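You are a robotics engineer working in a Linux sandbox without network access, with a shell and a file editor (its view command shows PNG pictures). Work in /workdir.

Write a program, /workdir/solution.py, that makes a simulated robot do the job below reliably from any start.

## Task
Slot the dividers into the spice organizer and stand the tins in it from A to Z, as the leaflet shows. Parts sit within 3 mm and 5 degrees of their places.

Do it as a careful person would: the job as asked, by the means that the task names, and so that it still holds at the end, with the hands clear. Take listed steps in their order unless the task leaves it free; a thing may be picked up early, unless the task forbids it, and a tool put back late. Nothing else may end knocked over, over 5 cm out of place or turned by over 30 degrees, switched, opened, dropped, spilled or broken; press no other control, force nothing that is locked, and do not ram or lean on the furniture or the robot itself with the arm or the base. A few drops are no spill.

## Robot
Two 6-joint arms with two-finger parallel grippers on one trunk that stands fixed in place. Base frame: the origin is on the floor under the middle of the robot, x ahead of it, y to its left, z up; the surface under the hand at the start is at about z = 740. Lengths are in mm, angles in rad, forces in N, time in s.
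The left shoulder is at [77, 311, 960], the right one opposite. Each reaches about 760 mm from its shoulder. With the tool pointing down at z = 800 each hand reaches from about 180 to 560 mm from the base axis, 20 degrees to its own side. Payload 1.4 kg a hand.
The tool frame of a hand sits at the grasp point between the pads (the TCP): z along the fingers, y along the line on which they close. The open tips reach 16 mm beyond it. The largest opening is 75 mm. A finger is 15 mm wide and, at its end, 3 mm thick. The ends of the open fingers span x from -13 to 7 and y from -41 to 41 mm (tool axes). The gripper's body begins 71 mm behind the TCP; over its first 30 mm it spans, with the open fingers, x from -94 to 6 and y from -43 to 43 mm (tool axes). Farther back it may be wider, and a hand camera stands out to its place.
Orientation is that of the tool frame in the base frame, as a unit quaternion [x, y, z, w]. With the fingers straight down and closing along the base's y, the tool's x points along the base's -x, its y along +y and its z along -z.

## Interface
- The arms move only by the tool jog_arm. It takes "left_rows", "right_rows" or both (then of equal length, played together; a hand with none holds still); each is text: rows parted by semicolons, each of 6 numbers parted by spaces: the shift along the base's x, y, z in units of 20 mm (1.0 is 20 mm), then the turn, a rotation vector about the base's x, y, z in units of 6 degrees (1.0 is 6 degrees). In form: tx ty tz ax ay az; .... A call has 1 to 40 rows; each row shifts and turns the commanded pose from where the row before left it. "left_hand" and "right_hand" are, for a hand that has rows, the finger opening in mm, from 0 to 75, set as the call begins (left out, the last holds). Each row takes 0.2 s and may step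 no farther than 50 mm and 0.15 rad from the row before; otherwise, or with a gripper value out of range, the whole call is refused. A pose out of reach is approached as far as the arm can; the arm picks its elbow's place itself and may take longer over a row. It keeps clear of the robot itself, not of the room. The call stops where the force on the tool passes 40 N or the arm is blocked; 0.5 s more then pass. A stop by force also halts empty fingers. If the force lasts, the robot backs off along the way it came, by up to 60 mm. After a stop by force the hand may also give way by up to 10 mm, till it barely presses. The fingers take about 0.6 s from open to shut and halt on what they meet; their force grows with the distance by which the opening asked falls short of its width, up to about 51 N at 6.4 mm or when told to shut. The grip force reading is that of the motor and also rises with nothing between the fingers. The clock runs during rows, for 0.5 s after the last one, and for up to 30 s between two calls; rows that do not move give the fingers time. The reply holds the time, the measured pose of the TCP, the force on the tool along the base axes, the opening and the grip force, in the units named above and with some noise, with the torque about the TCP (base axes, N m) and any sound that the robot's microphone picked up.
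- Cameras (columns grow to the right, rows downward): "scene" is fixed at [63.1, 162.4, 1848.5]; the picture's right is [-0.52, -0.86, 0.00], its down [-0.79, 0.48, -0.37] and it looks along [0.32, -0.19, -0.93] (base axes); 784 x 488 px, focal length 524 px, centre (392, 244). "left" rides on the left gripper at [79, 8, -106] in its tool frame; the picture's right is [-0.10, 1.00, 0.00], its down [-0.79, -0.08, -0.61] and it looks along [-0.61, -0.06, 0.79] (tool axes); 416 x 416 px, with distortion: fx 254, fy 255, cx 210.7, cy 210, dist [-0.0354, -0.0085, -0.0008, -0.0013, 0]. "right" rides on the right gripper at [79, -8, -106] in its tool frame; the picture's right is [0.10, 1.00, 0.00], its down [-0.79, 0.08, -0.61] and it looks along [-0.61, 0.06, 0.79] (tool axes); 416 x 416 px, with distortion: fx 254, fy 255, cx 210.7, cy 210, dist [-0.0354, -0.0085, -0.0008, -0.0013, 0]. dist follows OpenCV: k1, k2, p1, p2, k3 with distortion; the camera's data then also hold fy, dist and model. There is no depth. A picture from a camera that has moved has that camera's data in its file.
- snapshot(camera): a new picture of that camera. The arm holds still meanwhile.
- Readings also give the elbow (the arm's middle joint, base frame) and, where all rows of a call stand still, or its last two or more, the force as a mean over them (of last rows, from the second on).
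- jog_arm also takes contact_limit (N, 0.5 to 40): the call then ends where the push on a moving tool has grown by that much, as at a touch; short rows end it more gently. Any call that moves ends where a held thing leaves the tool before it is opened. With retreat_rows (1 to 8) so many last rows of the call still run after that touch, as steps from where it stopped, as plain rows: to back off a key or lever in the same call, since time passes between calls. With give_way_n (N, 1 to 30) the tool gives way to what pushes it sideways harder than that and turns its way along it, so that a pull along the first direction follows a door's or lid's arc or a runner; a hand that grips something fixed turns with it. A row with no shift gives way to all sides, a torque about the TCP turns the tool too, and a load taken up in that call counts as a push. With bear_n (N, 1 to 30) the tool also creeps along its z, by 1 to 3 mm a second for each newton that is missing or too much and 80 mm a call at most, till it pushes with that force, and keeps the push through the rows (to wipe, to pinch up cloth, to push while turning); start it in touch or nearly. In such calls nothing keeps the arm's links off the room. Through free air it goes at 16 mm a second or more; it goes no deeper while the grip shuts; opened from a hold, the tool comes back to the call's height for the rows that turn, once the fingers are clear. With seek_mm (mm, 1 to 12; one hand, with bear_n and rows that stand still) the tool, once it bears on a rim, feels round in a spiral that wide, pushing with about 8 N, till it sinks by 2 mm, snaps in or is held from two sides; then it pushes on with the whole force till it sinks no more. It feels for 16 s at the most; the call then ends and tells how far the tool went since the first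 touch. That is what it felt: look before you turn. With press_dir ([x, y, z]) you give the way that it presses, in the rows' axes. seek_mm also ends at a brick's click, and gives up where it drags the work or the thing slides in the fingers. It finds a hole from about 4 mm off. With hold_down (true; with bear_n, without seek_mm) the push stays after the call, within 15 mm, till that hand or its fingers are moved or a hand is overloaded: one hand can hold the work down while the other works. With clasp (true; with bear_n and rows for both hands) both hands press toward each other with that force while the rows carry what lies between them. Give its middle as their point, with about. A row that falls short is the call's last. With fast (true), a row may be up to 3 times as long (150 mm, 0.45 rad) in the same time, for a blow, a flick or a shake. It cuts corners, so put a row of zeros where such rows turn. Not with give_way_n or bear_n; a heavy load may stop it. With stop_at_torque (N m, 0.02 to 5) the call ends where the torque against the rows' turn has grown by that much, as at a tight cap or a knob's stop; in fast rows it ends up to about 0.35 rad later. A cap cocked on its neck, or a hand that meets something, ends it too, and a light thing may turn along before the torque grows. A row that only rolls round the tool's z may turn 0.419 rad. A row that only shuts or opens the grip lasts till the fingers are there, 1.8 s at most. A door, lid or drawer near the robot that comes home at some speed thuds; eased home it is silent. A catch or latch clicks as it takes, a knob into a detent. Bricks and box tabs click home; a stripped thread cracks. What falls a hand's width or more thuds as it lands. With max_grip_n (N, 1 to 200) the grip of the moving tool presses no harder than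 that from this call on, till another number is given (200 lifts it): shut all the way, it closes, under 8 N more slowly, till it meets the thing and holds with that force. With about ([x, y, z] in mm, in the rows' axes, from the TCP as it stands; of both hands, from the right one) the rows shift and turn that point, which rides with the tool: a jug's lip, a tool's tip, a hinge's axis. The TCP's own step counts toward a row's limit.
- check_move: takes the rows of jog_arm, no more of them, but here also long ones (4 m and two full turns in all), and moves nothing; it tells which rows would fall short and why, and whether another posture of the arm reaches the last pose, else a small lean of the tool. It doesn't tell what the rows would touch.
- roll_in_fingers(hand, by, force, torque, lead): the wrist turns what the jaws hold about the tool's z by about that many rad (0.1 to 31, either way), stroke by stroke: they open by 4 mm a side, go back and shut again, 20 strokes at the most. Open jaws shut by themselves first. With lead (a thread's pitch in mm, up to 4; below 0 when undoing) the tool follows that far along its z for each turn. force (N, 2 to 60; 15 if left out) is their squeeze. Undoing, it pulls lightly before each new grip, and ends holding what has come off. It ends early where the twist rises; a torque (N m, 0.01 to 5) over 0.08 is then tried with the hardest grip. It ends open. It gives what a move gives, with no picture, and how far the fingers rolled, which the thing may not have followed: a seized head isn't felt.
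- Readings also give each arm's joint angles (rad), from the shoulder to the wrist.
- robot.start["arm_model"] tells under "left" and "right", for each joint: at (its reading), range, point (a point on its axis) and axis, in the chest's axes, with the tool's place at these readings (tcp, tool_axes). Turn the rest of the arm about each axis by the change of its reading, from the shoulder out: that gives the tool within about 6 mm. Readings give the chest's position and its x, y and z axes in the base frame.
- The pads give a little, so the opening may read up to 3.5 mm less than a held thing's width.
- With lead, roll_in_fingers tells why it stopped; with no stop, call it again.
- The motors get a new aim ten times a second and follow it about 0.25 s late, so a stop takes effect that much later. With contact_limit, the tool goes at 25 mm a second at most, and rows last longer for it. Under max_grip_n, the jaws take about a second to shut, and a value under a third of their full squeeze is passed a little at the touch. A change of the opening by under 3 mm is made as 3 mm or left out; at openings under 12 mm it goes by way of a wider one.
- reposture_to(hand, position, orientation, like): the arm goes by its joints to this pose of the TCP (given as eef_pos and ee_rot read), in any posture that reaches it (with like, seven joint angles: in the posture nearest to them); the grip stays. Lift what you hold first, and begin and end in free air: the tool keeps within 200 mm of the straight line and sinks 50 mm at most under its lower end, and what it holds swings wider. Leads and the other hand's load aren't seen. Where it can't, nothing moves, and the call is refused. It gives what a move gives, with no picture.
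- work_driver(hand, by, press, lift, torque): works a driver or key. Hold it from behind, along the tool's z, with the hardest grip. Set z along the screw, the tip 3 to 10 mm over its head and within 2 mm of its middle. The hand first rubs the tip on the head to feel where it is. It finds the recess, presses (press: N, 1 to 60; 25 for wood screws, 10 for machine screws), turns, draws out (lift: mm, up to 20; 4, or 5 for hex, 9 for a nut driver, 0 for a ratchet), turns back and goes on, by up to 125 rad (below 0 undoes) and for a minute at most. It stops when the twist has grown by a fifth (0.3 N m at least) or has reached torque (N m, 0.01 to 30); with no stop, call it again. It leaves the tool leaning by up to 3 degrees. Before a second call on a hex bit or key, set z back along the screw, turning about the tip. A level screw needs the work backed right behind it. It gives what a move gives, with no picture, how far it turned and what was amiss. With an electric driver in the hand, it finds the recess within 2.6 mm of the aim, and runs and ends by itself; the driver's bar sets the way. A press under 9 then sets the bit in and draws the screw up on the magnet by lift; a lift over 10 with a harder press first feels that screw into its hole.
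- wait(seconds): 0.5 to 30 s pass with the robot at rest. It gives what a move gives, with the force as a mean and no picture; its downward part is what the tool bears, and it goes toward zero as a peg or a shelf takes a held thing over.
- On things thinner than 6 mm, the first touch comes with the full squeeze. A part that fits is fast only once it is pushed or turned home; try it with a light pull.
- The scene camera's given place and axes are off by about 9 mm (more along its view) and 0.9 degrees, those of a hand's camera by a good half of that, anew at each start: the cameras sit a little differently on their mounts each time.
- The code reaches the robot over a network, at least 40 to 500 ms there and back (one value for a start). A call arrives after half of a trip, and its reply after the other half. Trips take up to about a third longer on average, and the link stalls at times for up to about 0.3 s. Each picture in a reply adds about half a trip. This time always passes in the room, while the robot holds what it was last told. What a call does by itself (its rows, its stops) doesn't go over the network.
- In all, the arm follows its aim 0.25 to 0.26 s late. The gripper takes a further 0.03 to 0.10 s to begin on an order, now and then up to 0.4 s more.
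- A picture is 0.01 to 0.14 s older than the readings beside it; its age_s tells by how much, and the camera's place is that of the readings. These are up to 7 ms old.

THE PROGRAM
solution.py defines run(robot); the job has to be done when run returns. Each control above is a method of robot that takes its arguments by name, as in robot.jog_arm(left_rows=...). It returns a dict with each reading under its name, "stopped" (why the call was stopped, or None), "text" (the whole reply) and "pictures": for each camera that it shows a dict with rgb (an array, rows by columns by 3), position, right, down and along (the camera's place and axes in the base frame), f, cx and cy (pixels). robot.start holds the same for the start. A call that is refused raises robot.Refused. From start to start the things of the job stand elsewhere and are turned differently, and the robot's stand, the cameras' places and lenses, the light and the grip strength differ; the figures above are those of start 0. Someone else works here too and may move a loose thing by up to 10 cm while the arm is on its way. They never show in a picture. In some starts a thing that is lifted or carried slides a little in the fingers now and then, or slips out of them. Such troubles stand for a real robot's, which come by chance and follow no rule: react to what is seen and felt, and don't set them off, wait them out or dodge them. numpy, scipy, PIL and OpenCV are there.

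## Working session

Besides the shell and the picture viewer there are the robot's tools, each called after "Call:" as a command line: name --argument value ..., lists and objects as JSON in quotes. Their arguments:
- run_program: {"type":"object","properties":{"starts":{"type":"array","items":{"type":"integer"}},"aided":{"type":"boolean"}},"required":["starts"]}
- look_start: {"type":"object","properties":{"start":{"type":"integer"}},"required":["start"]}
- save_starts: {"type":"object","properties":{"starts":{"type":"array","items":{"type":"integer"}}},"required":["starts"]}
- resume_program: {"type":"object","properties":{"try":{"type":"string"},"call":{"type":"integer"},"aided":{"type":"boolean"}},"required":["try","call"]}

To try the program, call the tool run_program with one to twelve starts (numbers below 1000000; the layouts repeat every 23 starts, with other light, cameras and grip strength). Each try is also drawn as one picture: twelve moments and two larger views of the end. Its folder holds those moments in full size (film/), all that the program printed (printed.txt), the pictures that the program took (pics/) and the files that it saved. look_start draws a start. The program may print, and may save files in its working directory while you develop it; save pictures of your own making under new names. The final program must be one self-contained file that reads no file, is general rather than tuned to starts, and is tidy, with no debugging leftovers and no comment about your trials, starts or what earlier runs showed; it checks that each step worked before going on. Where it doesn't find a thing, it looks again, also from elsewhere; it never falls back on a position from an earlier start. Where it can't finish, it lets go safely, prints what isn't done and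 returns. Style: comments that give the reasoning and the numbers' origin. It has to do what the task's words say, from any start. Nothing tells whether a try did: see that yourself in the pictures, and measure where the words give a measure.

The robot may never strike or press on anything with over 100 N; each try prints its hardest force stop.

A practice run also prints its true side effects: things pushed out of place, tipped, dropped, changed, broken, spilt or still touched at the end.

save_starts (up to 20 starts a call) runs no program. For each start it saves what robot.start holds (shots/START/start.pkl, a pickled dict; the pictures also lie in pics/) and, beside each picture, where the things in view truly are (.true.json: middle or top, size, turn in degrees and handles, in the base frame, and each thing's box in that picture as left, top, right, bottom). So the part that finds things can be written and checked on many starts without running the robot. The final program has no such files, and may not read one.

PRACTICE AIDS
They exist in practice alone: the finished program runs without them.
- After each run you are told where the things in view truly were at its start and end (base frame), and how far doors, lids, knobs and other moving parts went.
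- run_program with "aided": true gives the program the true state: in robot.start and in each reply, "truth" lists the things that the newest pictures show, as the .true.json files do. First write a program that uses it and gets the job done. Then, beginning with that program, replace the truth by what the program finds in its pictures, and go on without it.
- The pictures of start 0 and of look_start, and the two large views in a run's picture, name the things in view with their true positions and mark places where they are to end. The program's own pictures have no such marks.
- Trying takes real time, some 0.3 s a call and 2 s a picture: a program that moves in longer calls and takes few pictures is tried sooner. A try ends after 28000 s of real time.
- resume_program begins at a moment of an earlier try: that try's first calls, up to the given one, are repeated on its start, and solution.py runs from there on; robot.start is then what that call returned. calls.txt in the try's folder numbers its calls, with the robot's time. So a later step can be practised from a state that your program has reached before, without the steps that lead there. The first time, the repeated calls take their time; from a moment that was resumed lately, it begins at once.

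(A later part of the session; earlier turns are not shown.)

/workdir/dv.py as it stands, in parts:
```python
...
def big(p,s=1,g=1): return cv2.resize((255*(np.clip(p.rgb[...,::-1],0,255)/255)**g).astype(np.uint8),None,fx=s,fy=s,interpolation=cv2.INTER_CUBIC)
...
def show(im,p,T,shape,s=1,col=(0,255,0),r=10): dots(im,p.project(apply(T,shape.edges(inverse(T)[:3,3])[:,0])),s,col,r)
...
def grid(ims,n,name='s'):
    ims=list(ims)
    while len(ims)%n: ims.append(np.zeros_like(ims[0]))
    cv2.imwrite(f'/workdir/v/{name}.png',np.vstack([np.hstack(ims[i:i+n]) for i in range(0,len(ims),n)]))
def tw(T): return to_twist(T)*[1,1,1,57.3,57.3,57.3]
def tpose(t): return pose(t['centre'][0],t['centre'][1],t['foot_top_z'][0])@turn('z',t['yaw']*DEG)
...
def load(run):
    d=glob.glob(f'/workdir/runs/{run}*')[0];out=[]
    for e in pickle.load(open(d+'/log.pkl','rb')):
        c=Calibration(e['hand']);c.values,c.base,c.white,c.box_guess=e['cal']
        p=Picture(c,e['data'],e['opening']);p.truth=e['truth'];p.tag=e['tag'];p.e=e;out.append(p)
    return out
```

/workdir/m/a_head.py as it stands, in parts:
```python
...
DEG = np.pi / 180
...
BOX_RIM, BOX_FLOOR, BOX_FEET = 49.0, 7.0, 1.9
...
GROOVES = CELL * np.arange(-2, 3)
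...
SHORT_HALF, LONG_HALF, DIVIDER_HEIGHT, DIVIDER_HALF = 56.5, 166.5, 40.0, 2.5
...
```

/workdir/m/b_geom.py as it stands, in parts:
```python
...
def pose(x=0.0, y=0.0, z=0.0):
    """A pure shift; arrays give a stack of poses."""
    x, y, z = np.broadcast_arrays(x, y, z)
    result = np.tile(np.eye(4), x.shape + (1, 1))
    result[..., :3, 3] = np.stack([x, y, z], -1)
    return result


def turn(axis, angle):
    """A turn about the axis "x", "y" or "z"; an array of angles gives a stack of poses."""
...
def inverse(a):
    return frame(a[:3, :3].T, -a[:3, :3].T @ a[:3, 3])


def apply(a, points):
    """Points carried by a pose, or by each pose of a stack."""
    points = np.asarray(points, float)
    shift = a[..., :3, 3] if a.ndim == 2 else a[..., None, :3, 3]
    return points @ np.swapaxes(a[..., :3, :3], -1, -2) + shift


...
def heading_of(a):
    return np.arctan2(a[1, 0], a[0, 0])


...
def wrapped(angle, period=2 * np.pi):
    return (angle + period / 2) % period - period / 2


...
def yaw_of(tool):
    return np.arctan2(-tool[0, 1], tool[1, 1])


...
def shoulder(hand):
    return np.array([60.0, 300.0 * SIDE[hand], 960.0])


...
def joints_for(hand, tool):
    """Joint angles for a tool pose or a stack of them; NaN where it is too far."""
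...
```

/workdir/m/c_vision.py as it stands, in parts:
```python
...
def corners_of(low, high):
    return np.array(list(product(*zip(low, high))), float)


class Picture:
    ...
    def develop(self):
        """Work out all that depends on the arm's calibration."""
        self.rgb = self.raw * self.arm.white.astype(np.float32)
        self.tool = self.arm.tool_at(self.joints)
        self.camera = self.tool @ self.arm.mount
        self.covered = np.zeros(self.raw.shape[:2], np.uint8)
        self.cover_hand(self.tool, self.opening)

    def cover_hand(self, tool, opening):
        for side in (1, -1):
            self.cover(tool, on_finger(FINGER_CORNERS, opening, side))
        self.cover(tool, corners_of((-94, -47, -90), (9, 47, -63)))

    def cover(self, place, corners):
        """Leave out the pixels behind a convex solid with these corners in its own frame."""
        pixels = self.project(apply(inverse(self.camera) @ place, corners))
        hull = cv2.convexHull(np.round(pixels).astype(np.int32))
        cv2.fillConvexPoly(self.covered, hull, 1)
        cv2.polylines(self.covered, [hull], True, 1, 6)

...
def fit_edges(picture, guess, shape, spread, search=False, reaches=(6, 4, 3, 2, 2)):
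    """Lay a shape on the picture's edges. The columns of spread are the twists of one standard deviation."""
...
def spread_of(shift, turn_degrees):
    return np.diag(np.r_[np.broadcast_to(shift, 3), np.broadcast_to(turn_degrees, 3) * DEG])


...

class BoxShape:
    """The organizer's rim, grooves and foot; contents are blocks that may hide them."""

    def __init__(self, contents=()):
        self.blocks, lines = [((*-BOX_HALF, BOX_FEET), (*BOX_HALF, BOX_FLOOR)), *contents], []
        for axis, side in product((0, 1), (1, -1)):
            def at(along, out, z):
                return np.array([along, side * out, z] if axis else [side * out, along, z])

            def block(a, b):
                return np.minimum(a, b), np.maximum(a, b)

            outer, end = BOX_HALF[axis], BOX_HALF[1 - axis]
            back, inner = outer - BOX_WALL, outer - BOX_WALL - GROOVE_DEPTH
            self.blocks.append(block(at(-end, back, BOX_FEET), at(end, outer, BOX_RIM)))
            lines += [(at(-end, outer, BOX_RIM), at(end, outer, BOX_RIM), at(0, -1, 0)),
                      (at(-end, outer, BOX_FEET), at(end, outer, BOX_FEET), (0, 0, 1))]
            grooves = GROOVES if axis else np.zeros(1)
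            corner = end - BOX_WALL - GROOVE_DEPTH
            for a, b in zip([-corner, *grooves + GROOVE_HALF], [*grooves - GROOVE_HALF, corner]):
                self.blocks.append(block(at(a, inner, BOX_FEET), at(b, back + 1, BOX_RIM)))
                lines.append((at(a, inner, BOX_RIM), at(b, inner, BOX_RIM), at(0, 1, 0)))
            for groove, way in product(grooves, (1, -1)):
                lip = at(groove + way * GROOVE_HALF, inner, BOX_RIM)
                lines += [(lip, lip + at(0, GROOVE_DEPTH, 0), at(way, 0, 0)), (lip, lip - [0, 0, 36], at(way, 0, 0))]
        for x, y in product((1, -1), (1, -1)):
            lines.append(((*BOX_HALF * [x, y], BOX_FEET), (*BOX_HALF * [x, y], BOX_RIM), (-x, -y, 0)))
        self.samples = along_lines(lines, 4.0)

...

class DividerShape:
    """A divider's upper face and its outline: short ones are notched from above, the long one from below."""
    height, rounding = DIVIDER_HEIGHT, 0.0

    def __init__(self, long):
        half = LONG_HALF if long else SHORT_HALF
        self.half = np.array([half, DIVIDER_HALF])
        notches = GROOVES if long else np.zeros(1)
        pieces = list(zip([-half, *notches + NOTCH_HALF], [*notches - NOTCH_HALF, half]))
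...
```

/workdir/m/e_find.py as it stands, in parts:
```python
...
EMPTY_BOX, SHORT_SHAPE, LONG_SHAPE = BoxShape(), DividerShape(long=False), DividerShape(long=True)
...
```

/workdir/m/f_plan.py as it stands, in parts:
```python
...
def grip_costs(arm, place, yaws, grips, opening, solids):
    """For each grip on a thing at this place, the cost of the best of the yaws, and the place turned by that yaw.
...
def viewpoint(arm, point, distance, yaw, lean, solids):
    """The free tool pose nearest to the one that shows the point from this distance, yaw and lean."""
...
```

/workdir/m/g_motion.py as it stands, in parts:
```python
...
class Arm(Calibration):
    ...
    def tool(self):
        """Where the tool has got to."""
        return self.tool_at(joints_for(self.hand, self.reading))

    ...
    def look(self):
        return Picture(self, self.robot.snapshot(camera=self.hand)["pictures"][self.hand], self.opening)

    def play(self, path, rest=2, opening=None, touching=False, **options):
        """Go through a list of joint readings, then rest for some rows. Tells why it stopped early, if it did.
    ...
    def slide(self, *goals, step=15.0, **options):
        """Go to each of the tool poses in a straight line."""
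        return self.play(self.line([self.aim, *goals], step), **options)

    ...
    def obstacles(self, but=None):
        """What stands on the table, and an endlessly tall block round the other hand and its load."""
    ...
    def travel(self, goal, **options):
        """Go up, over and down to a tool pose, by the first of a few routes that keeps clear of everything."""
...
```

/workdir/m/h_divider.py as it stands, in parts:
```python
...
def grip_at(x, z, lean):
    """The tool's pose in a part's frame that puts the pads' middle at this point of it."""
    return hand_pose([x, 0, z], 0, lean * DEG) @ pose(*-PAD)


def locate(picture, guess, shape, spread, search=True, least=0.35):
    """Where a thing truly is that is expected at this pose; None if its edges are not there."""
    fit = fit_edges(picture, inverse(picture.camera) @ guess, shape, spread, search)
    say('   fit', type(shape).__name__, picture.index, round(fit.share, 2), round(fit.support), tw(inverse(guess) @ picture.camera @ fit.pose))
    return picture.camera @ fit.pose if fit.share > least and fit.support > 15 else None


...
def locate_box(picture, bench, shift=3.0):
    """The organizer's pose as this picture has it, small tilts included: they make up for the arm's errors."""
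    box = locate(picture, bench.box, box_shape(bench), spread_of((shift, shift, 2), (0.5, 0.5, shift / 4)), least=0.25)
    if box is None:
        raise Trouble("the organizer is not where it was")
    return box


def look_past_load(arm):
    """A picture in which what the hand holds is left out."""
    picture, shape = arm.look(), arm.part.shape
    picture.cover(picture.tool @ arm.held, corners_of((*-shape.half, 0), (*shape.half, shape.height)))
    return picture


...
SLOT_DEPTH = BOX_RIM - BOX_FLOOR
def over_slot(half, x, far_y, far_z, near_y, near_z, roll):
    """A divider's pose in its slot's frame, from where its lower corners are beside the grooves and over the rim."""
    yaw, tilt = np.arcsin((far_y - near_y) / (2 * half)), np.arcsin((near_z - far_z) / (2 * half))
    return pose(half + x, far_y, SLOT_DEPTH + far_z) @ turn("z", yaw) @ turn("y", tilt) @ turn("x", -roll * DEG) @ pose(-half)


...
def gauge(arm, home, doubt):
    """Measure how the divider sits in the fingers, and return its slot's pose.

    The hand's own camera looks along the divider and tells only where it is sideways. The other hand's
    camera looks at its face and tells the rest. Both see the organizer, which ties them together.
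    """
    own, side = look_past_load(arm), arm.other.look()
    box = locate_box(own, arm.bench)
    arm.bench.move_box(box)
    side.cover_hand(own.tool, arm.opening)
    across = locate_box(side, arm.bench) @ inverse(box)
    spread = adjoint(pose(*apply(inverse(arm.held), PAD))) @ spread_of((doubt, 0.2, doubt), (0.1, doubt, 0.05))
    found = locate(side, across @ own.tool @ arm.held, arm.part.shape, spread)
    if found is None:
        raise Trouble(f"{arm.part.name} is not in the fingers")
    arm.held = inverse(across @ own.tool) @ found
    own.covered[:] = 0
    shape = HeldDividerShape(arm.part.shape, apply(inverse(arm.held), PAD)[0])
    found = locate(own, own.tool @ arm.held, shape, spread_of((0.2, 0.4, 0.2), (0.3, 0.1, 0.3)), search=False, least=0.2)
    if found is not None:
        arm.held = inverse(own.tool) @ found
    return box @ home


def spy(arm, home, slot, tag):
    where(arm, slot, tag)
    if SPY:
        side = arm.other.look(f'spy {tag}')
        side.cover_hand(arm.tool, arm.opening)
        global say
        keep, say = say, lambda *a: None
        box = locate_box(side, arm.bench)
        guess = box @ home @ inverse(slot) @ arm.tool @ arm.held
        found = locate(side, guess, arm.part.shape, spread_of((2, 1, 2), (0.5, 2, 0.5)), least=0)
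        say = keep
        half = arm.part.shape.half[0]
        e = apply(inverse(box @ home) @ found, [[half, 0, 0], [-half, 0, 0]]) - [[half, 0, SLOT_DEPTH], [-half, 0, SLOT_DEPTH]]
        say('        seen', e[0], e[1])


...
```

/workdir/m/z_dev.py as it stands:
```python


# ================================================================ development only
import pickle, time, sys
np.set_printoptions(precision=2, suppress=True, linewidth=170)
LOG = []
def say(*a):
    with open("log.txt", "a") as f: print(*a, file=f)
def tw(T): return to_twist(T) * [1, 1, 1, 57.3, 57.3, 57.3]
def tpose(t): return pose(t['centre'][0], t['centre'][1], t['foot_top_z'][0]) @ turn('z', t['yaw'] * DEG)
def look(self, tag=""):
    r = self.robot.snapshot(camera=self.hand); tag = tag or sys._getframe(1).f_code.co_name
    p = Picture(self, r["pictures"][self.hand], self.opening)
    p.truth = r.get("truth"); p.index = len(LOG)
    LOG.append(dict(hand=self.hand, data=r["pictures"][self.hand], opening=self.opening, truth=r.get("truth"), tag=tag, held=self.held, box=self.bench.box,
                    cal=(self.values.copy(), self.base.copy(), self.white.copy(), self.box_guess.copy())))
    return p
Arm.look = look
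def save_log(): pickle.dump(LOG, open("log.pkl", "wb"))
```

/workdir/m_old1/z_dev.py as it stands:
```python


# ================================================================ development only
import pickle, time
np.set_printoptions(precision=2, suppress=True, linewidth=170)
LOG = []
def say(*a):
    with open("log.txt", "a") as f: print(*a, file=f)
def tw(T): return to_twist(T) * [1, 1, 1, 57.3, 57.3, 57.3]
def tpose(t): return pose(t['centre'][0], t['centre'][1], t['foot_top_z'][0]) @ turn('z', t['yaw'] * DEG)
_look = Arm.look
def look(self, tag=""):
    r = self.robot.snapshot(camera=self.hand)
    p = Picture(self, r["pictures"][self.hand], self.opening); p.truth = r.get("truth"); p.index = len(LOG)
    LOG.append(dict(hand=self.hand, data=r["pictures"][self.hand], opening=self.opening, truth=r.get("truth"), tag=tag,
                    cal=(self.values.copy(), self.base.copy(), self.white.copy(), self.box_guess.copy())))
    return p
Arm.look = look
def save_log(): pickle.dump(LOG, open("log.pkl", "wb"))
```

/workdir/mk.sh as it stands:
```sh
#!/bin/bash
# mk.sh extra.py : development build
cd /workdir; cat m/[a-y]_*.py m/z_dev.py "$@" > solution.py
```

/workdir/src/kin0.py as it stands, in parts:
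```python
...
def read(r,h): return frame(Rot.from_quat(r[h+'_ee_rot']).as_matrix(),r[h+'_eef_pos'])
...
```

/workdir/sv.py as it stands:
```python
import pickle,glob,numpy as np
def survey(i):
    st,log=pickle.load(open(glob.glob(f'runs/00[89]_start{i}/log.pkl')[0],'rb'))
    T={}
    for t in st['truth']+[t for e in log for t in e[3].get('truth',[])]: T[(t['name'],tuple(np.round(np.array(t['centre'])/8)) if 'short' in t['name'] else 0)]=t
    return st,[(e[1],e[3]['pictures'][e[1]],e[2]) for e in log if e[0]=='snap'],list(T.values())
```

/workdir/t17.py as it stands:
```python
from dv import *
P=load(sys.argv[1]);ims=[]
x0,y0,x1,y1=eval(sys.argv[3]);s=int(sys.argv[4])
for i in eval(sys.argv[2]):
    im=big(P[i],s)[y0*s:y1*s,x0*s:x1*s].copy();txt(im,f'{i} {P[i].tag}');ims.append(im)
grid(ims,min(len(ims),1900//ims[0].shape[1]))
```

```bash
cd /workdir && sed -n 11,62p runs/020*/log.txt; grep -E "RESULT|PLAN|TROUBLE|watch" runs/020*/log.txt; cat runs/020*/printed.txt | tail
```

```text
PLAN short divider 0 5 0.6964000048558389
   fit DividerShape 22 0.37 66 [2.32 1.14 0.77 0.29 0.01 0.82]
   fit DividerShape 23 0.43 74 [-0.93  0.6   1.05 -0.11  0.04 -0.04]
  at grasp [ 0.06 -0.85 -0.25  0.07  0.07 -0.02]
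  lifted 4.4 [ 0.1 -0.4 -1.1]
watch -81.0 -81.0 257.80000000000007
   fit BoxShape 24 0.61 239 [ 0.9  -0.11 -0.04  0.51 -0.23  0.05]
   fit BoxShape 25 0.19 111 [-2.07  1.53  2.62 -0.01 -0.09 -0.11]
TROUBLE the organizer is not where it was
PLAN short divider 0 5 0.6964000048558389
watch -81.0 -81.0 257.80000000000007
TROUBLE the organizer is not where it was
```

```bash
cd /workdir && cat > t21.py <<'E'
from dv import *
P=load(sys.argv[1]);ims=[];s=2
for i in eval(sys.argv[2]):
    p=P[i];im=big(p,s,.7)
    f=fit_edges(p,inverse(p.camera)@p.e['box'],EMPTY_BOX,spread_of((3,3,2),.6),search=True)
    im2=im.copy();show(im2,p,f.pose,EMPTY_BOX,s,(255,255,0),16);print(f.share)
    ims+=[im[:330*s],im2[:330*s]]
grid(ims,2)
E
python t21.py 020 '(25,)'
```

```text
0.1720652996506449
```

View /workdir/v/s.png

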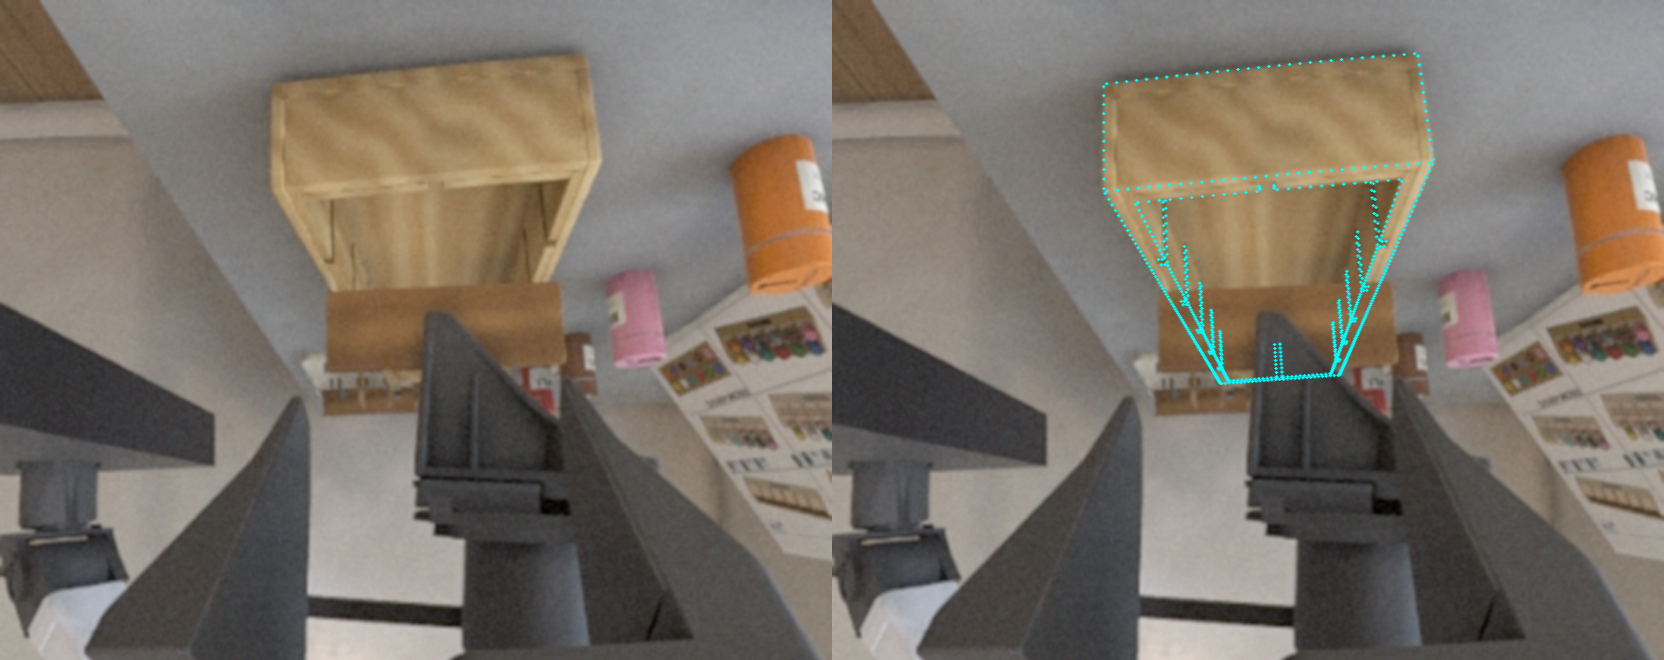

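```bash
cd /workdir && python - <<'E'
s=open('m/h_divider.py').read()
s=s.replace('''    side.cover_hand(own.tool, arm.opening)
    across = locate_box(side, arm.bench) @ inverse(box)
''','''    side.cover_part(arm.part.shape, own.tool @ arm.held)
    side.cover_hand(own.tool, arm.opening)
    across = locate_box(side, arm.bench) @ inverse(box)
    side.develop()
    side.cover_hand(across @ own.tool, arm.opening, sides=[np.sign(apply(inverse(own.tool), side.camera[:3, 3])[1])])
''')
s=s.replace('''    picture, shape = arm.look(), arm.part.shape
    picture.cover(picture.tool @ arm.held, corners_of((*-shape.half, 0), (*shape.half, shape.height)))
''','''    picture = arm.look()
    picture.cover_part(arm.part.shape, picture.tool @ arm.held)
''').replace("least=0.25)","least=0.15)")
s=s.replace('''        box = locate_box(side, arm.bench)
        guess''','''        side.cover_part(arm.part.shape, arm.tool @ arm.held)
        box = locate_box(side, arm.bench)
        side.develop(); side.cover_hand(arm.tool, arm.opening)
        guess''')
open('m/h_divider.py','w').write(s)
s=open('m/c_vision.py').read()
s=s.replace('''    def cover_hand(self, tool, opening):
        for side in (1, -1):''','''    def cover_part(self, shape, place):
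        self.cover(place, corners_of((*-shape.half, 0), (*shape.half, shape.height)))

    def cover_hand(self, tool, opening, sides=(1, -1)):
        for side in sides:''')
open('m/c_vision.py','w').write(s)
E
./mk.sh x4.py
```

```text
(no output)
```

Call:
run_program --starts '[0]' --aided true

```text
start 0: the program ran to its end; ended at 215 s after 140 calls; force stops 0; side effects: spices short0 is still touched; picture: runs/021_start0/film.png
truly, at the start (base frame, mm): spice organizer middle [408.0, -143.0, 764.0], turned 99.0 degrees; short divider middle [307.0, -440.0, 764.0], turned -90.0 degrees; short divider middle [343.0, -440.0, 764.0], turned -90.0 degrees; short divider middle [379.0, -440.0, 764.0], turned -90.0 degrees; short divider middle [415.0, -440.0, 764.0], turned -90.0 degrees; short divider middle [451.0, -440.0, 764.0], turned -90.0 degrees; long divider middle [449.0, -548.0, 764.0], turned 0.0 degrees; anise tin middle [682.0, 105.0, 775.0], turned 100.0 degrees; basil tin middle [567.0, 232.0, 779.0], turned -173.0 degrees; chili tin middle [563.0, -414.0, 779.0], turned 144.0 degrees; dill tin middle [417.0, 188.0, 779.0], turned 39.0 degrees; fennel tin middle [564.0, -478.0, 779.0], turned -171.0 degrees; ginger tin middle [312.0, 164.0, 779.0], turned -142.0 degrees; mace tin middle [572.0, -181.0, 775.0], turned -56.0 degrees; nutmeg tin middle [584.0, -336.0, 775.0], turned 97.0 degrees; oregano tin middle [566.0, 397.0, 775.0], turned 159.0 degrees
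truly, at the end (base frame, mm): spice organizer middle [408.0, -143.0, 764.0], turned 99.0 degrees; short divider middle [391.0, -40.0, 829.0], turned 5.0 degrees; short divider middle [343.0, -440.0, 764.0], turned -90.0 degrees; short divider middle [379.0, -440.0, 764.0], turned -90.0 degrees; short divider middle [415.0, -440.0, 764.0], turned -90.0 degrees; short divider middle [451.0, -440.0, 764.0], turned -90.0 degrees; long divider middle [449.0, -548.0, 764.0], turned 0.0 degrees; anise tin middle [682.0, 105.0, 775.0], turned 100.0 degrees; basil tin middle [567.0, 232.0, 779.0], turned -173.0 degrees; chili tin middle [563.0, -414.0, 779.0], turned 144.0 degrees; dill tin middle [417.0, 188.0, 779.0], turned 39.0 degrees; fennel tin middle [564.0, -478.0, 779.0], turned -171.0 degrees; ginger tin middle [312.0, 164.0, 779.0], turned -142.0 degrees; mace tin middle [572.0, -181.0, 775.0], turned -56.0 degrees; nutmeg tin middle [584.0, -336.0, 775.0], turned 97.0 degrees; oregano tin middle [566.0, 397.0, 775.0], turned 159.0 degrees
```

```bash
cd /workdir && sed -n 16,52p runs/021*/log.txt; grep -E "RESULT|PLAN|TROUBLE|watch" runs/021*/log.txt; cat runs/021*/printed.txt | tail
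```

```text
watch -81.0 -81.0 257.80000000000007
   fit BoxShape 24 0.6 237 [ 1.23 -0.1  -0.18  0.47 -0.25  0.06]
   fit BoxShape 25 0.39 107 [-2.49  1.4   2.69 -0.03  0.05 -0.11]
   fit DividerShape 25 0.41 50 [ 0.63 -0.03  0.21 -0.   -1.34  0.  ]
   fit HeldDividerShape 24 0.57 52 [ 0.16  0.09  0.05 -0.05  0.03  0.04]
   fit BoxShape 26 0.6 234 [ 0.57  0.5   0.13  0.54 -0.12  0.17]
   fit BoxShape 27 0.37 95 [-2.86  0.67  1.99 -0.06 -0.24 -0.21]
   fit DividerShape 27 0.43 52 [-0.15 -0.04  0.01 -0.01  0.11  0.  ]
   fit HeldDividerShape 26 0.57 52 [0.14 0.07 0.03 0.01 0.01 0.07]
   start far [-2.   -2.75  2.75] near [-1.88 -4.42  7.63] roll -6.2 F [-2.92 -1.15 -0.03]
        seen [-2.41 -3.32  1.83] [-2.31 -5.1   6.22]
   1 far [-2.99 -3.43 -1.31] near [-2.86 -4.84  4.02] roll -6.3 F [ 0.34 -0.36  0.9 ]
        seen [-3.74 -3.91 -2.53] [-3.61 -5.38  2.69]
   2 far [-3.73  3.38 -2.83] near [-3.31 -4.52  3.  ] roll -7.0 F [-2.16 -3.3   0.09]
        seen [-4.33  2.49 -3.85] [-3.91 -5.45  1.75]
   3 far [-2.9   1.95 -3.56] near [-2.64 -3.44  1.93] roll -3.7 F [-3.69 -2.14 -0.53]
        seen [-4.39  1.65 -5.07] [-4.14 -3.72  0.08]
   4 far [-1.8   1.33 -3.55] near [-1.41 -3.75  4.46] roll -3.9 F [-5.57 -0.61  0.15]
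        seen [-4.25  1.64 -4.74] [-3.85 -3.48  3.25]
   5 far [-2.46  1.4  -5.02] near [-2.26 -3.15  0.12] roll -3.2 F [3.29 1.7  2.73]
        seen [-4.36  1.   -6.12] [-4.15 -3.53 -0.85]
   6 far [-2.9  -3.24 -4.67] near [-2.67  2.03  0.3 ] roll -3.8 F [2.76 1.07 5.12]
        seen [-4.43 -3.96 -5.85] [-4.19  1.32 -0.81]
   7 far [-2.59 -0.97 -2.97] near [-2.54  1.51 -1.14] roll -1.6 F [6.28 2.83 5.55]
        seen [-4.28 -1.39 -4.67] [-4.19  1.15 -0.83]
   8 far [-2.22  0.42 -4.9 ] near [-2.21  1.14 -3.5 ] roll -0.1 F [5.35 1.57 6.95]
        seen [-4.68  0.22 -8.82] [-4.41  0.82 -0.95]
   depth 16 far [ -2.66   0.85 -10.38] near [-2.65  1.33 -8.99] roll 0.0 F [ 0.82  0.08 10.41]
   stuck far [ -2.66   0.85 -10.38] near [-2.65  1.33 -8.99] roll 0.0 F [ 0.82  0.08 10.41]
        seen [ -6.4    0.48 -17.02] [-5.21  0.58 -0.63]
RESULT short divider 0 False
   fit BoxShape 38 0.62 230 [-0.06 -0.61  0.66  0.39 -0.21 -0.07]
   fit BoxShape 39 0.37 96 [-2.8   1.02  2.52  0.    0.02 -0.13]
   fit DividerShape 39 0.4 48 [-3.17 -0.06  0.93 -0.01  8.35  0.  ]
   fit HeldDividerShape 38 0.56 50 [0.12 0.08 0.09 0.03 0.02 0.1 ]
   fit BoxShape 40 0.63 244 [ 0.83  0.43  0.71  0.33 -0.28  0.08]
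   fit BoxShape 41 0.39 99 [-3.41  0.76  2.05 -0.04 -0.15 -0.23]
PLAN short divider 0 5 0.696563504973822
watch -81.0 -81.0 257.80000000000007
RESULT short divider 0 False
RESULT short divider -1 False
RESULT short divider 1 False
TROUBLE short divider is not in the fingers
```

```bash
cd /workdir && cat > t22.py <<'E'
from dv import *
import re
src=open('m/c_vision.py').read()
a=src.index('class BoxShape');b=src.index('class DividerShape')
code=src[a:b].replace('class BoxShape','class B2').replace('at(a, inner, BOX_RIM), at(b, inner, BOX_RIM)','at(a, inner, LIP), at(b, inner, LIP)').replace('inner, BOX_RIM)\n','inner, LIP)\n').replace('back + 1, BOX_RIM','back + 1, LIP')
exec(code)
P=load('021');P=[p for p in P if p.tag=='view']+[P[24],P[26],P[38]]
for p in P[-3:]: p.cover_part(SHORT_SHAPE,p.tool@p.e['held'])
G=[]
for p in P:
    c=p.arm;box=c.box if p.e['box'] is None else p.e['box']
    G.append(fit_edges(p,inverse(p.camera)@box,EMPTY_BOX,spread_of(6,1.5),search=True).pose)
def score():
    sh=B2();return [fit_edges(p,g,sh,spread_of(4,1.5),reaches=(3,2,2)) for p,g in zip(P,G)]
for LIP in (49.5,49,48.5,48,47,46):
    r=[]
    for GROOVE_DEPTH in (3.7,4.0,4.3,4.6):
        F=score();r.append((round(sum(f.support for f in F)),round(tw(inverse(P[-3].e['box'])@P[-3].camera@F[-3].pose)[3],2)))
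    print(LIP,*[f'{a} {b}  ' for a,b in r])
E
python t22.py; python t17.py 021 '(27,29,32)' 140,70,310,200 4
```

```text
49.5 3162 0.56   3333 0.57   3496 0.5   3492 0.47  
49 3302 0.56   3522 0.6   3652 0.53   3536 0.45  
48.5 3462 0.57   3604 0.57   3588 0.55   3443 0.45  
48 3507 0.55   3531 0.55   3420 0.57   3280 0.49  
47 3309 0.5   3246 0.5   3148 0.52   3078 0.55  
46 3132 0.5   3102 0.51   3051 0.51   2987 0.51  
```

View /workdir/v/s.png

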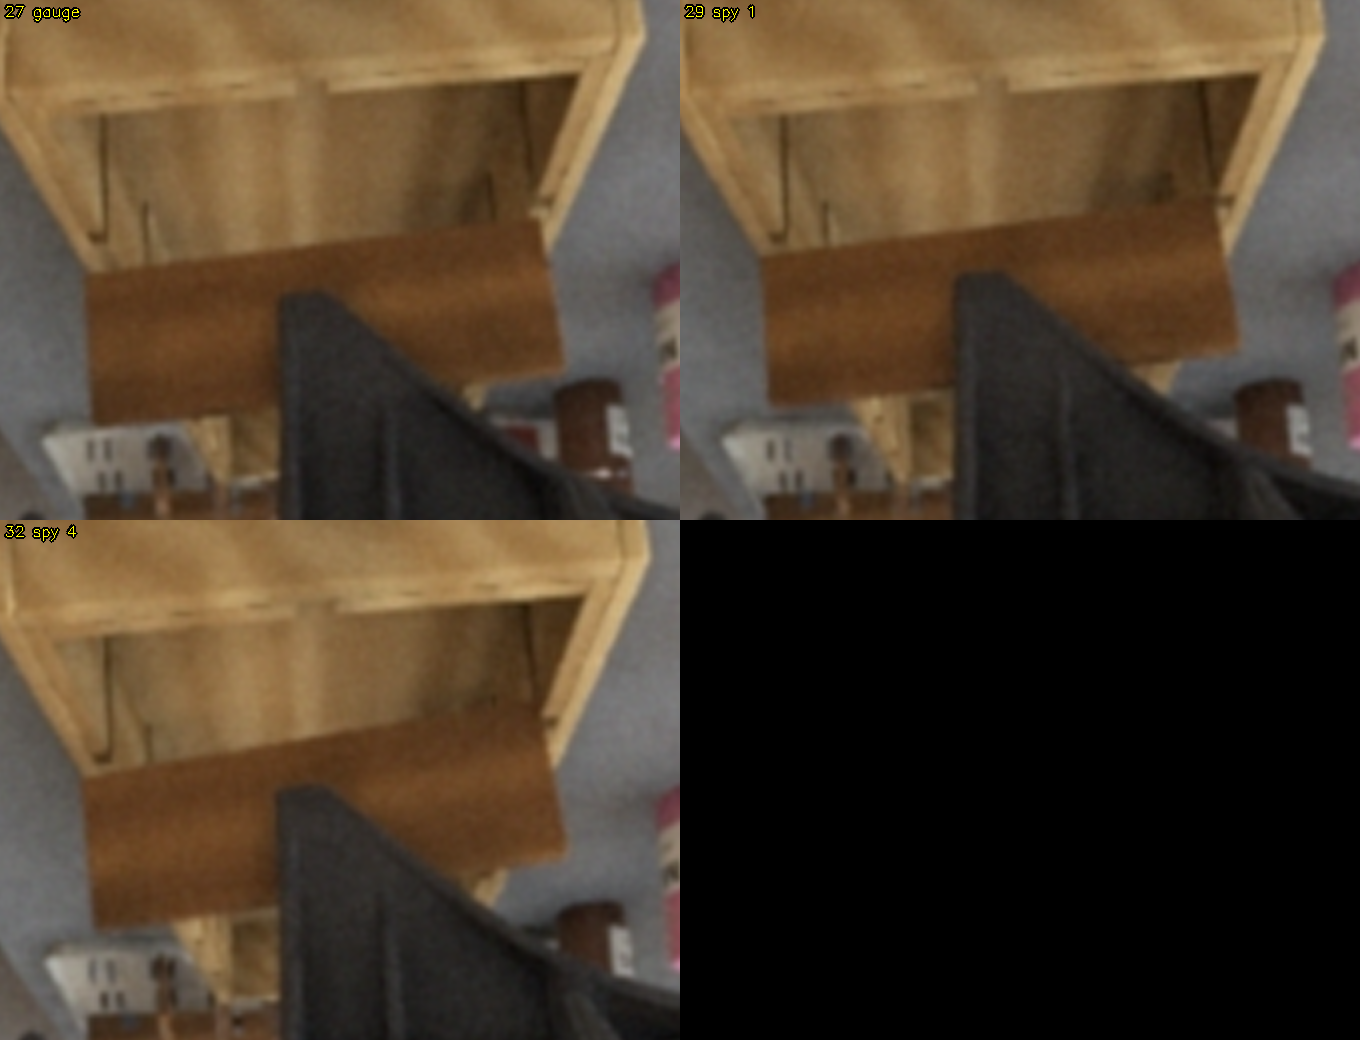

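```bash
cd /workdir && cat > x5.py <<'E'
_say=say
def quiet(f,*a,**k):
    global say
    say=lambda *a:None
    try: return f(*a,**k)
    finally: say=_say
def ends(arm,home,slot):
    side = arm.other.look('spy')
    side.cover_hand(arm.tool, arm.opening);side.cover_part(arm.part.shape, arm.tool @ arm.held)
    box = locate_box(side, arm.bench)
    side.develop(); side.cover_hand(arm.tool, arm.opening)
    guess = box @ home @ inverse(slot) @ arm.tool @ arm.held
    found = locate(side, guess, arm.part.shape, spread_of((2, .7, 2), (0.5, 2, 0.3)), least=0)
    half = arm.part.shape.half[0]
    return apply(inverse(box @ home) @ found, [[half, 0, 0], [-half, 0, 0]]) - [[half, 0, SLOT_DEPTH], [-half, 0, SLOT_DEPTH]]
def wipe(arm,slot,stops):
    half = arm.part.shape.half[0];stops=np.array(stops,float)
    rows=np.vstack([np.linspace(a, b, int(np.abs(b - a).max() / 1.5) + 2)[1:] for a,b in zip(stops,stops[1:])])
    arm.play([arm.joints_for(slot @ over_slot(half, *row) @ inverse(arm.held)) for row in rows], rest=0, touching=True)
FAR={'A':[(-2.2,-3,3,-12,9,7),(-2.2,-3,-2.5,-12,4,7),(-2.2,7,-3,-7,4,7),(1,7,-4,-7,4,3),(1,-8,-4,-18,4,3),(3,-1,-4,-6,4,3),(4,0,-4,-4,4,3)],
     'B':[(-7.5,4,3,-12,11,0),(-7.5,4,-5,-12,5,0),(0.5,4,-5,-12,5,0),(0.5,-9,-5,-22,5,0),(3,-1,-5,-6,4,2),(4,0,-4,-4,4,3)],
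     'C':[(-2.,-3,3,-4,8,8),(-2.,-3,-2.5,-4,3,8),(-2.,7,-3,-3,3,8),(-2,2,-3.5,-4,3,3),(4,0,-4,-4,4,3)]}
NEAR=[(4,0,-4,-4,4,3),(4,0,-5,-4,-3,5),(4,0,-5,8,-3,5),(2,0,-6,2,-6,1),(1,0,-7,0,-7,0)]
def main(robot):
    bench,arms=quiet(prepare,robot,['left','right']);arm=arms['right']
    homes=sorted([pose(g,0,BOX_FLOOR)@turn('z',np.pi/2) for g in GROOVES],key=lambda h:-(bench.box@h)[1,3])
    part=[p for p in bench.parts if 'short' in p.name][0]
    offsets, leans = np.array(list(product((0, -15, -28), range(0, 46, 5)))).T
    grips = np.array([grip_at(x, 25, lean) for x, lean in zip(offsets, leans)])
    e, solids = np.array([0, np.pi]), bench.solids(but=[part])
    taking, starts = grip_costs(arm, part.pose, e, grips, 20, solids)
    placing, goals = grip_costs(arm, bench.box @ homes[0], e, grips, 14, solids)
    best=(taking + placing + np.abs(offsets) / 10 + ((leans - 10) / 25) ** 2).argmin();say('PLAN',offsets[best],leans[best])
    part.pose=starts[best];flip=inverse(bench.box@homes[0])@goals[best];half=SHORT_HALF
    quiet(take,arm,part,grips[best],20)
    for home in (homes[0]@flip,homes[4]@flip):
        slot = bench.box @ home
        arm.travel(slot @ pose(z=SLOT_DEPTH + 18) @ inverse(arm.held))
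        middle = slot[:3, 3] + [0, 0, SLOT_DEPTH + 10]
        outward = np.arctan2(*(middle - shoulder(arm.other.hand))[1::-1])
        facing = outward + wrapped(heading_of(slot) + np.pi / 2 - outward, np.pi)
        tool = viewpoint(arm.other, middle, 170 + 1.2 * part.shape.half[0], facing, 30 * DEG, arm.other.obstacles())
        say('watch', round(yaw_of(tool) / DEG), round(facing / DEG), round(np.arccos(-tool[2,2])/DEG), round(np.linalg.norm((tool @ arm.other.mount)[:3, 3] - middle)))
        arm.other.travel(tool)
        slot=quiet(gauge,arm,home,3)
        for v in 'ABCABC':
            st=FAR[v]
            arm.slide(slot @ pose(z=4) @ over_slot(half, *st[0]) @ inverse(arm.held), step=4)
            H=arm.held;slot = quiet(gauge,arm, home, 1.5)
            arm.slide(slot @ over_slot(half, *st[0]) @ inverse(arm.held), step=2,rest=0,touching=True)
            wipe(arm,slot,st);e=quiet(ends,arm,home,slot);ok=e[0,0]>-1.8 and e[0,2]<-2;e2=None;ok2=None
            if ok:
                wipe(arm,slot,NEAR);e2=quiet(ends,arm,home,slot);ok2=e2[1,2]<-3
            say(v,ok,ok2,e.ravel().round(1),None if e2 is None else e2.ravel().round(1),'dH',tw(inverse(H)@arm.held)[[0,2,4]].round(1))
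            arm.slide(slot @ pose(z=SLOT_DEPTH + 15) @ inverse(arm.held), step=4)
E
./mk.sh x4.py x5.py
```

```text
(no output)
```

Call:
run_program --starts '[0,14,10]' --aided true

```text
start 0: the program ran to its end; ended at 252 s after 116 calls; force stops 0; side effects: spices short0 is still touched; picture: runs/022_start0/film.png
truly, at the start (base frame, mm): spice organizer middle [408.0, -143.0, 764.0], turned 99.0 degrees; short divider middle [307.0, -440.0, 764.0], turned -90.0 degrees; short divider middle [343.0, -440.0, 764.0], turned -90.0 degrees; short divider middle [379.0, -440.0, 764.0], turned -90.0 degrees; short divider middle [415.0, -440.0, 764.0], turned -90.0 degrees; short divider middle [451.0, -440.0, 764.0], turned -90.0 degrees; long divider middle [449.0, -548.0, 764.0], turned 0.0 degrees; anise tin middle [682.0, 105.0, 775.0], turned 100.0 degrees; basil tin middle [567.0, 232.0, 779.0], turned -173.0 degrees; chili tin middle [563.0, -414.0, 779.0], turned 144.0 degrees; dill tin middle [417.0, 188.0, 779.0], turned 39.0 degrees; fennel tin middle [564.0, -478.0, 779.0], turned -171.0 degrees; ginger tin middle [312.0, 164.0, 779.0], turned -142.0 degrees; mace tin middle [572.0, -181.0, 775.0], turned -56.0 degrees; nutmeg tin middle [584.0, -336.0, 775.0], turned 97.0 degrees; oregano tin middle [566.0, 397.0, 775.0], turned 159.0 degrees
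truly, at the end (base frame, mm): spice organizer middle [409.0, -142.0, 764.0], turned 97.0 degrees; short divider middle [422.0, -249.0, 830.0], turned 7.0 degrees; short divider middle [343.0, -440.0, 764.0], turned -90.0 degrees; short divider middle [379.0, -440.0, 764.0], turned -90.0 degrees; short divider middle [415.0, -440.0, 764.0], turned -90.0 degrees; short divider middle [451.0, -440.0, 764.0], turned -90.0 degrees; long divider middle [449.0, -548.0, 764.0], turned 0.0 degrees; anise tin middle [682.0, 105.0, 775.0], turned 100.0 degrees; basil tin middle [567.0, 232.0, 779.0], turned -173.0 degrees; chili tin middle [563.0, -414.0, 779.0], turned 144.0 degrees; dill tin middle [417.0, 188.0, 779.0], turned 39.0 degrees; fennel tin middle [564.0, -478.0, 779.0], turned -171.0 degrees; mace tin middle [572.0, -181.0, 775.0], turned -56.0 degrees; nutmeg tin middle [584.0, -336.0, 775.0], turned 97.0 degrees; oregano tin middle [566.0, 397.0, 775.0], turned 159.0 degrees; pepper tin middle [721.0, 281.0, 775.0], turned 160.0 degrees

start 14: the program ran to its end; ended at 117 s after 52 calls; force stops 0; side effects: none; picture: runs/022_start14/film.png
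truly, at the start (base frame, mm): spice organizer middle [510.0, -19.0, 764.0], turned -91.0 degrees; short divider middle [353.0, -329.0, 764.0], turned -90.0 degrees; short divider middle [389.0, -329.0, 764.0], turned -90.0 degrees; short divider middle [425.0, -329.0, 764.0], turned -90.0 degrees; short divider middle [461.0, -329.0, 764.0], turned -90.0 degrees; short divider middle [497.0, -329.0, 764.0], turned -90.0 degrees; long divider middle [495.0, -437.0, 764.0], turned 0.0 degrees; anise tin middle [440.0, 226.0, 779.0], turned 20.0 degrees; basil tin middle [350.0, -35.0, 775.0], turned 82.0 degrees; chili tin middle [363.0, -108.0, 775.0], turned -123.0 degrees; dill tin middle [466.0, 334.0, 779.0], turned 29.0 degrees; fennel tin middle [811.0, -310.0, 775.0], turned 85.0 degrees; ginger tin middle [355.0, 111.0, 775.0], turned -129.0 degrees; mace tin middle [665.0, 33.0, 775.0], turned 177.0 degrees; nutmeg tin middle [397.0, -183.0, 775.0], turned -155.0 degrees; oregano tin middle [545.0, 363.0, 779.0], turned -153.0 degrees
truly, at the end (base frame, mm): spice organizer middle [510.0, -19.0, 764.0], turned -91.0 degrees; short divider middle [353.0, -329.0, 764.0], turned -90.0 degrees; short divider middle [389.0, -329.0, 764.0], turned -90.0 degrees; short divider middle [425.0, -329.0, 764.0], turned -90.0 degrees; short divider middle [461.0, -329.0, 764.0], turned -90.0 degrees; short divider middle [497.0, -329.0, 764.0], turned -90.0 degrees; long divider middle [495.0, -437.0, 764.0], turned 0.0 degrees; anise tin middle [440.0, 226.0, 779.0], turned 20.0 degrees; basil tin middle [350.0, -35.0, 775.0], turned 82.0 degrees; chili tin middle [363.0, -108.0, 775.0], turned -123.0 degrees; dill tin middle [466.0, 334.0, 779.0], turned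 29.0 degrees; fennel tin middle [811.0, -310.0, 775.0], turned 85.0 degrees; ginger tin middle [355.0, 111.0, 775.0], turned -129.0 degrees; mace tin middle [665.0, 33.0, 775.0], turned 177.0 degrees; nutmeg tin middle [397.0, -183.0, 775.0], turned -155.0 degrees; oregano tin middle [545.0, 363.0, 779.0], turned -153.0 degrees

start 10: the program ran to its end; ended at 119 s after 49 calls; force stops 0; side effects: none; picture: runs/022_start10/film.png
truly, at the start (base frame, mm): spice organizer middle [366.0, -116.0, 764.0], turned -141.0 degrees; short divider middle [204.0, -375.0, 764.0], turned -89.0 degrees; short divider middle [240.0, -375.0, 764.0], turned -89.0 degrees; short divider middle [276.0, -374.0, 764.0], turned -89.0 degrees; short divider middle [312.0, -373.0, 764.0], turned -89.0 degrees; short divider middle [348.0, -373.0, 764.0], turned -89.0 degrees; long divider middle [348.0, -481.0, 764.0], turned 1.0 degrees; anise tin middle [488.0, 84.0, 775.0], turned -107.0 degrees; basil tin middle [333.0, 374.0, 775.0], turned -56.0 degrees; chili tin middle [561.0, -601.0, 775.0], turned -144.0 degrees; dill tin middle [378.0, 272.0, 779.0], turned -81.0 degrees; fennel tin middle [486.0, -435.0, 779.0], turned -25.0 degrees; ginger tin middle [246.0, 83.0, 775.0], turned 115.0 degrees; mace tin middle [399.0, 84.0, 775.0], turned -60.0 degrees; nutmeg tin middle [420.0, -358.0, 779.0], turned -60.0 degrees; pepper tin middle [290.0, 237.0, 779.0], turned 16.0 degrees
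truly, at the end (base frame, mm): spice organizer middle [366.0, -116.0, 764.0], turned -141.0 degrees; short divider middle [204.0, -375.0, 764.0], turned -89.0 degrees; short divider middle [240.0, -375.0, 764.0], turned -89.0 degrees; short divider middle [276.0, -374.0, 764.0], turned -89.0 degrees; short divider middle [312.0, -373.0, 764.0], turned -89.0 degrees; short divider middle [348.0, -373.0, 764.0], turned -89.0 degrees; long divider middle [348.0, -481.0, 764.0], turned 1.0 degrees; anise tin middle [488.0, 84.0, 775.0], turned -107.0 degrees; basil tin middle [333.0, 374.0, 775.0], turned -56.0 degrees; chili tin middle [561.0, -601.0, 775.0], turned -144.0 degrees; dill tin middle [378.0, 272.0, 779.0], turned -81.0 degrees; fennel tin middle [486.0, -435.0, 779.0], turned -25.0 degrees; ginger tin middle [246.0, 83.0, 775.0], turned 115.0 degrees; mace tin middle [399.0, 84.0, 775.0], turned -60.0 degrees; nutmeg tin middle [420.0, -358.0, 779.0], turned -60.0 degrees; oregano tin middle [279.0, 447.0, 775.0], turned -115.0 degrees
```

```bash
cd /workdir; tail -n 30 runs/022*/log.txt; tail -n 5 runs/022*/printed.txt
```

```text
==> runs/022_start0/log.txt <==
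PLAN 0 5
watch -81 -81 45 258
A True True [-0.  -0.4 -4.   0.4 -5.1  4.7] [-0.9 -1.  -9.1 -0.9 -0.8 -8.4] dH [-0.1  0.   0.3]
B True True [-0.2  0.1 -5.2  0.3 -4.4  5. ] [-0.5 -0.3 -9.2 -0.5 -0.3 -8. ] dH [ 0.1 -0.1 -0.1]
C True True [ 0.2 -3.3 -5.6  0.6 -5.5  2.7] [ -0.7  -3.3 -10.8  -0.6  -0.9  -9.5] dH [-0.1  0.2 -0.1]
A True True [-0.1 -1.5 -5.5  0.4 -6.1  4.4] [-0.7 -1.6 -9.8 -0.7 -1.3 -9.5] dH [-0.1 -0.2  0.3]
B True True [-0.   0.2 -4.8  0.5 -4.1  4.7] [-0.8 -0.9 -9.3 -0.8 -1.  -8.8] dH [ 0.   0.  -0.2]
C True True [ 0.2 -1.5 -5.4  0.6 -5.5  2.8] [-0.3 -1.5 -9.5 -0.3 -1.4 -9.2] dH [-0.2  0.2  0.3]
watch -82 -82 45 258
TROUBLE short divider is not in the fingers

==> runs/022_start10/log.txt <==
PLAN 0 0
TROUBLE short divider is not where it was

==> runs/022_start14/log.txt <==
PLAN -28 25
TROUBLE short divider is not where it was
==> runs/022_start0/printed.txt <==

==> runs/022_start10/printed.txt <==

==> runs/022_start14/printed.txt <==
```

```bash
cd /workdir && cat > t23.py <<'E'
from dv import *
ims=[];s=2
for run in ('022_start0','022_start10','022_start14'):
    P=load(run);p=P[-1];im=big(p,s,.7)
    if p.tag=='take':
        t=[t for t in p.truth if 'short' in t['name']];d=tpose(min(t,key=lambda t:t['centre'][0]))
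        f=fit_edges(p,inverse(p.camera)@d,SHORT_SHAPE,spread_of((5,4,2),(.4,.4,2)),search=True);print(f.share,f.support,tw(inverse(d)@p.camera@f.pose))
        show(im,p,f.pose,SHORT_SHAPE,s,r=12)
    else:
        show(im,p,inverse(p.camera)@P[-2].tool@p.e['held'] if p.e['held'] is not None else inverse(p.camera)@P[-2].tool@P[-2].e['held'],SHORT_SHAPE,s,r=12)
    ims.append(im[:320*s,60*s:370*s])
grid(ims,3)
E
python t23.py
```

```text
0.34240985747156744 60.264134914995864 [ 0.19 -0.83 -2.    0.3  -0.03 -0.16]
0.3160310416883289 54.6733702120809 [ 5.28  0.34 -1.14 -0.07  0.11  0.01]
```

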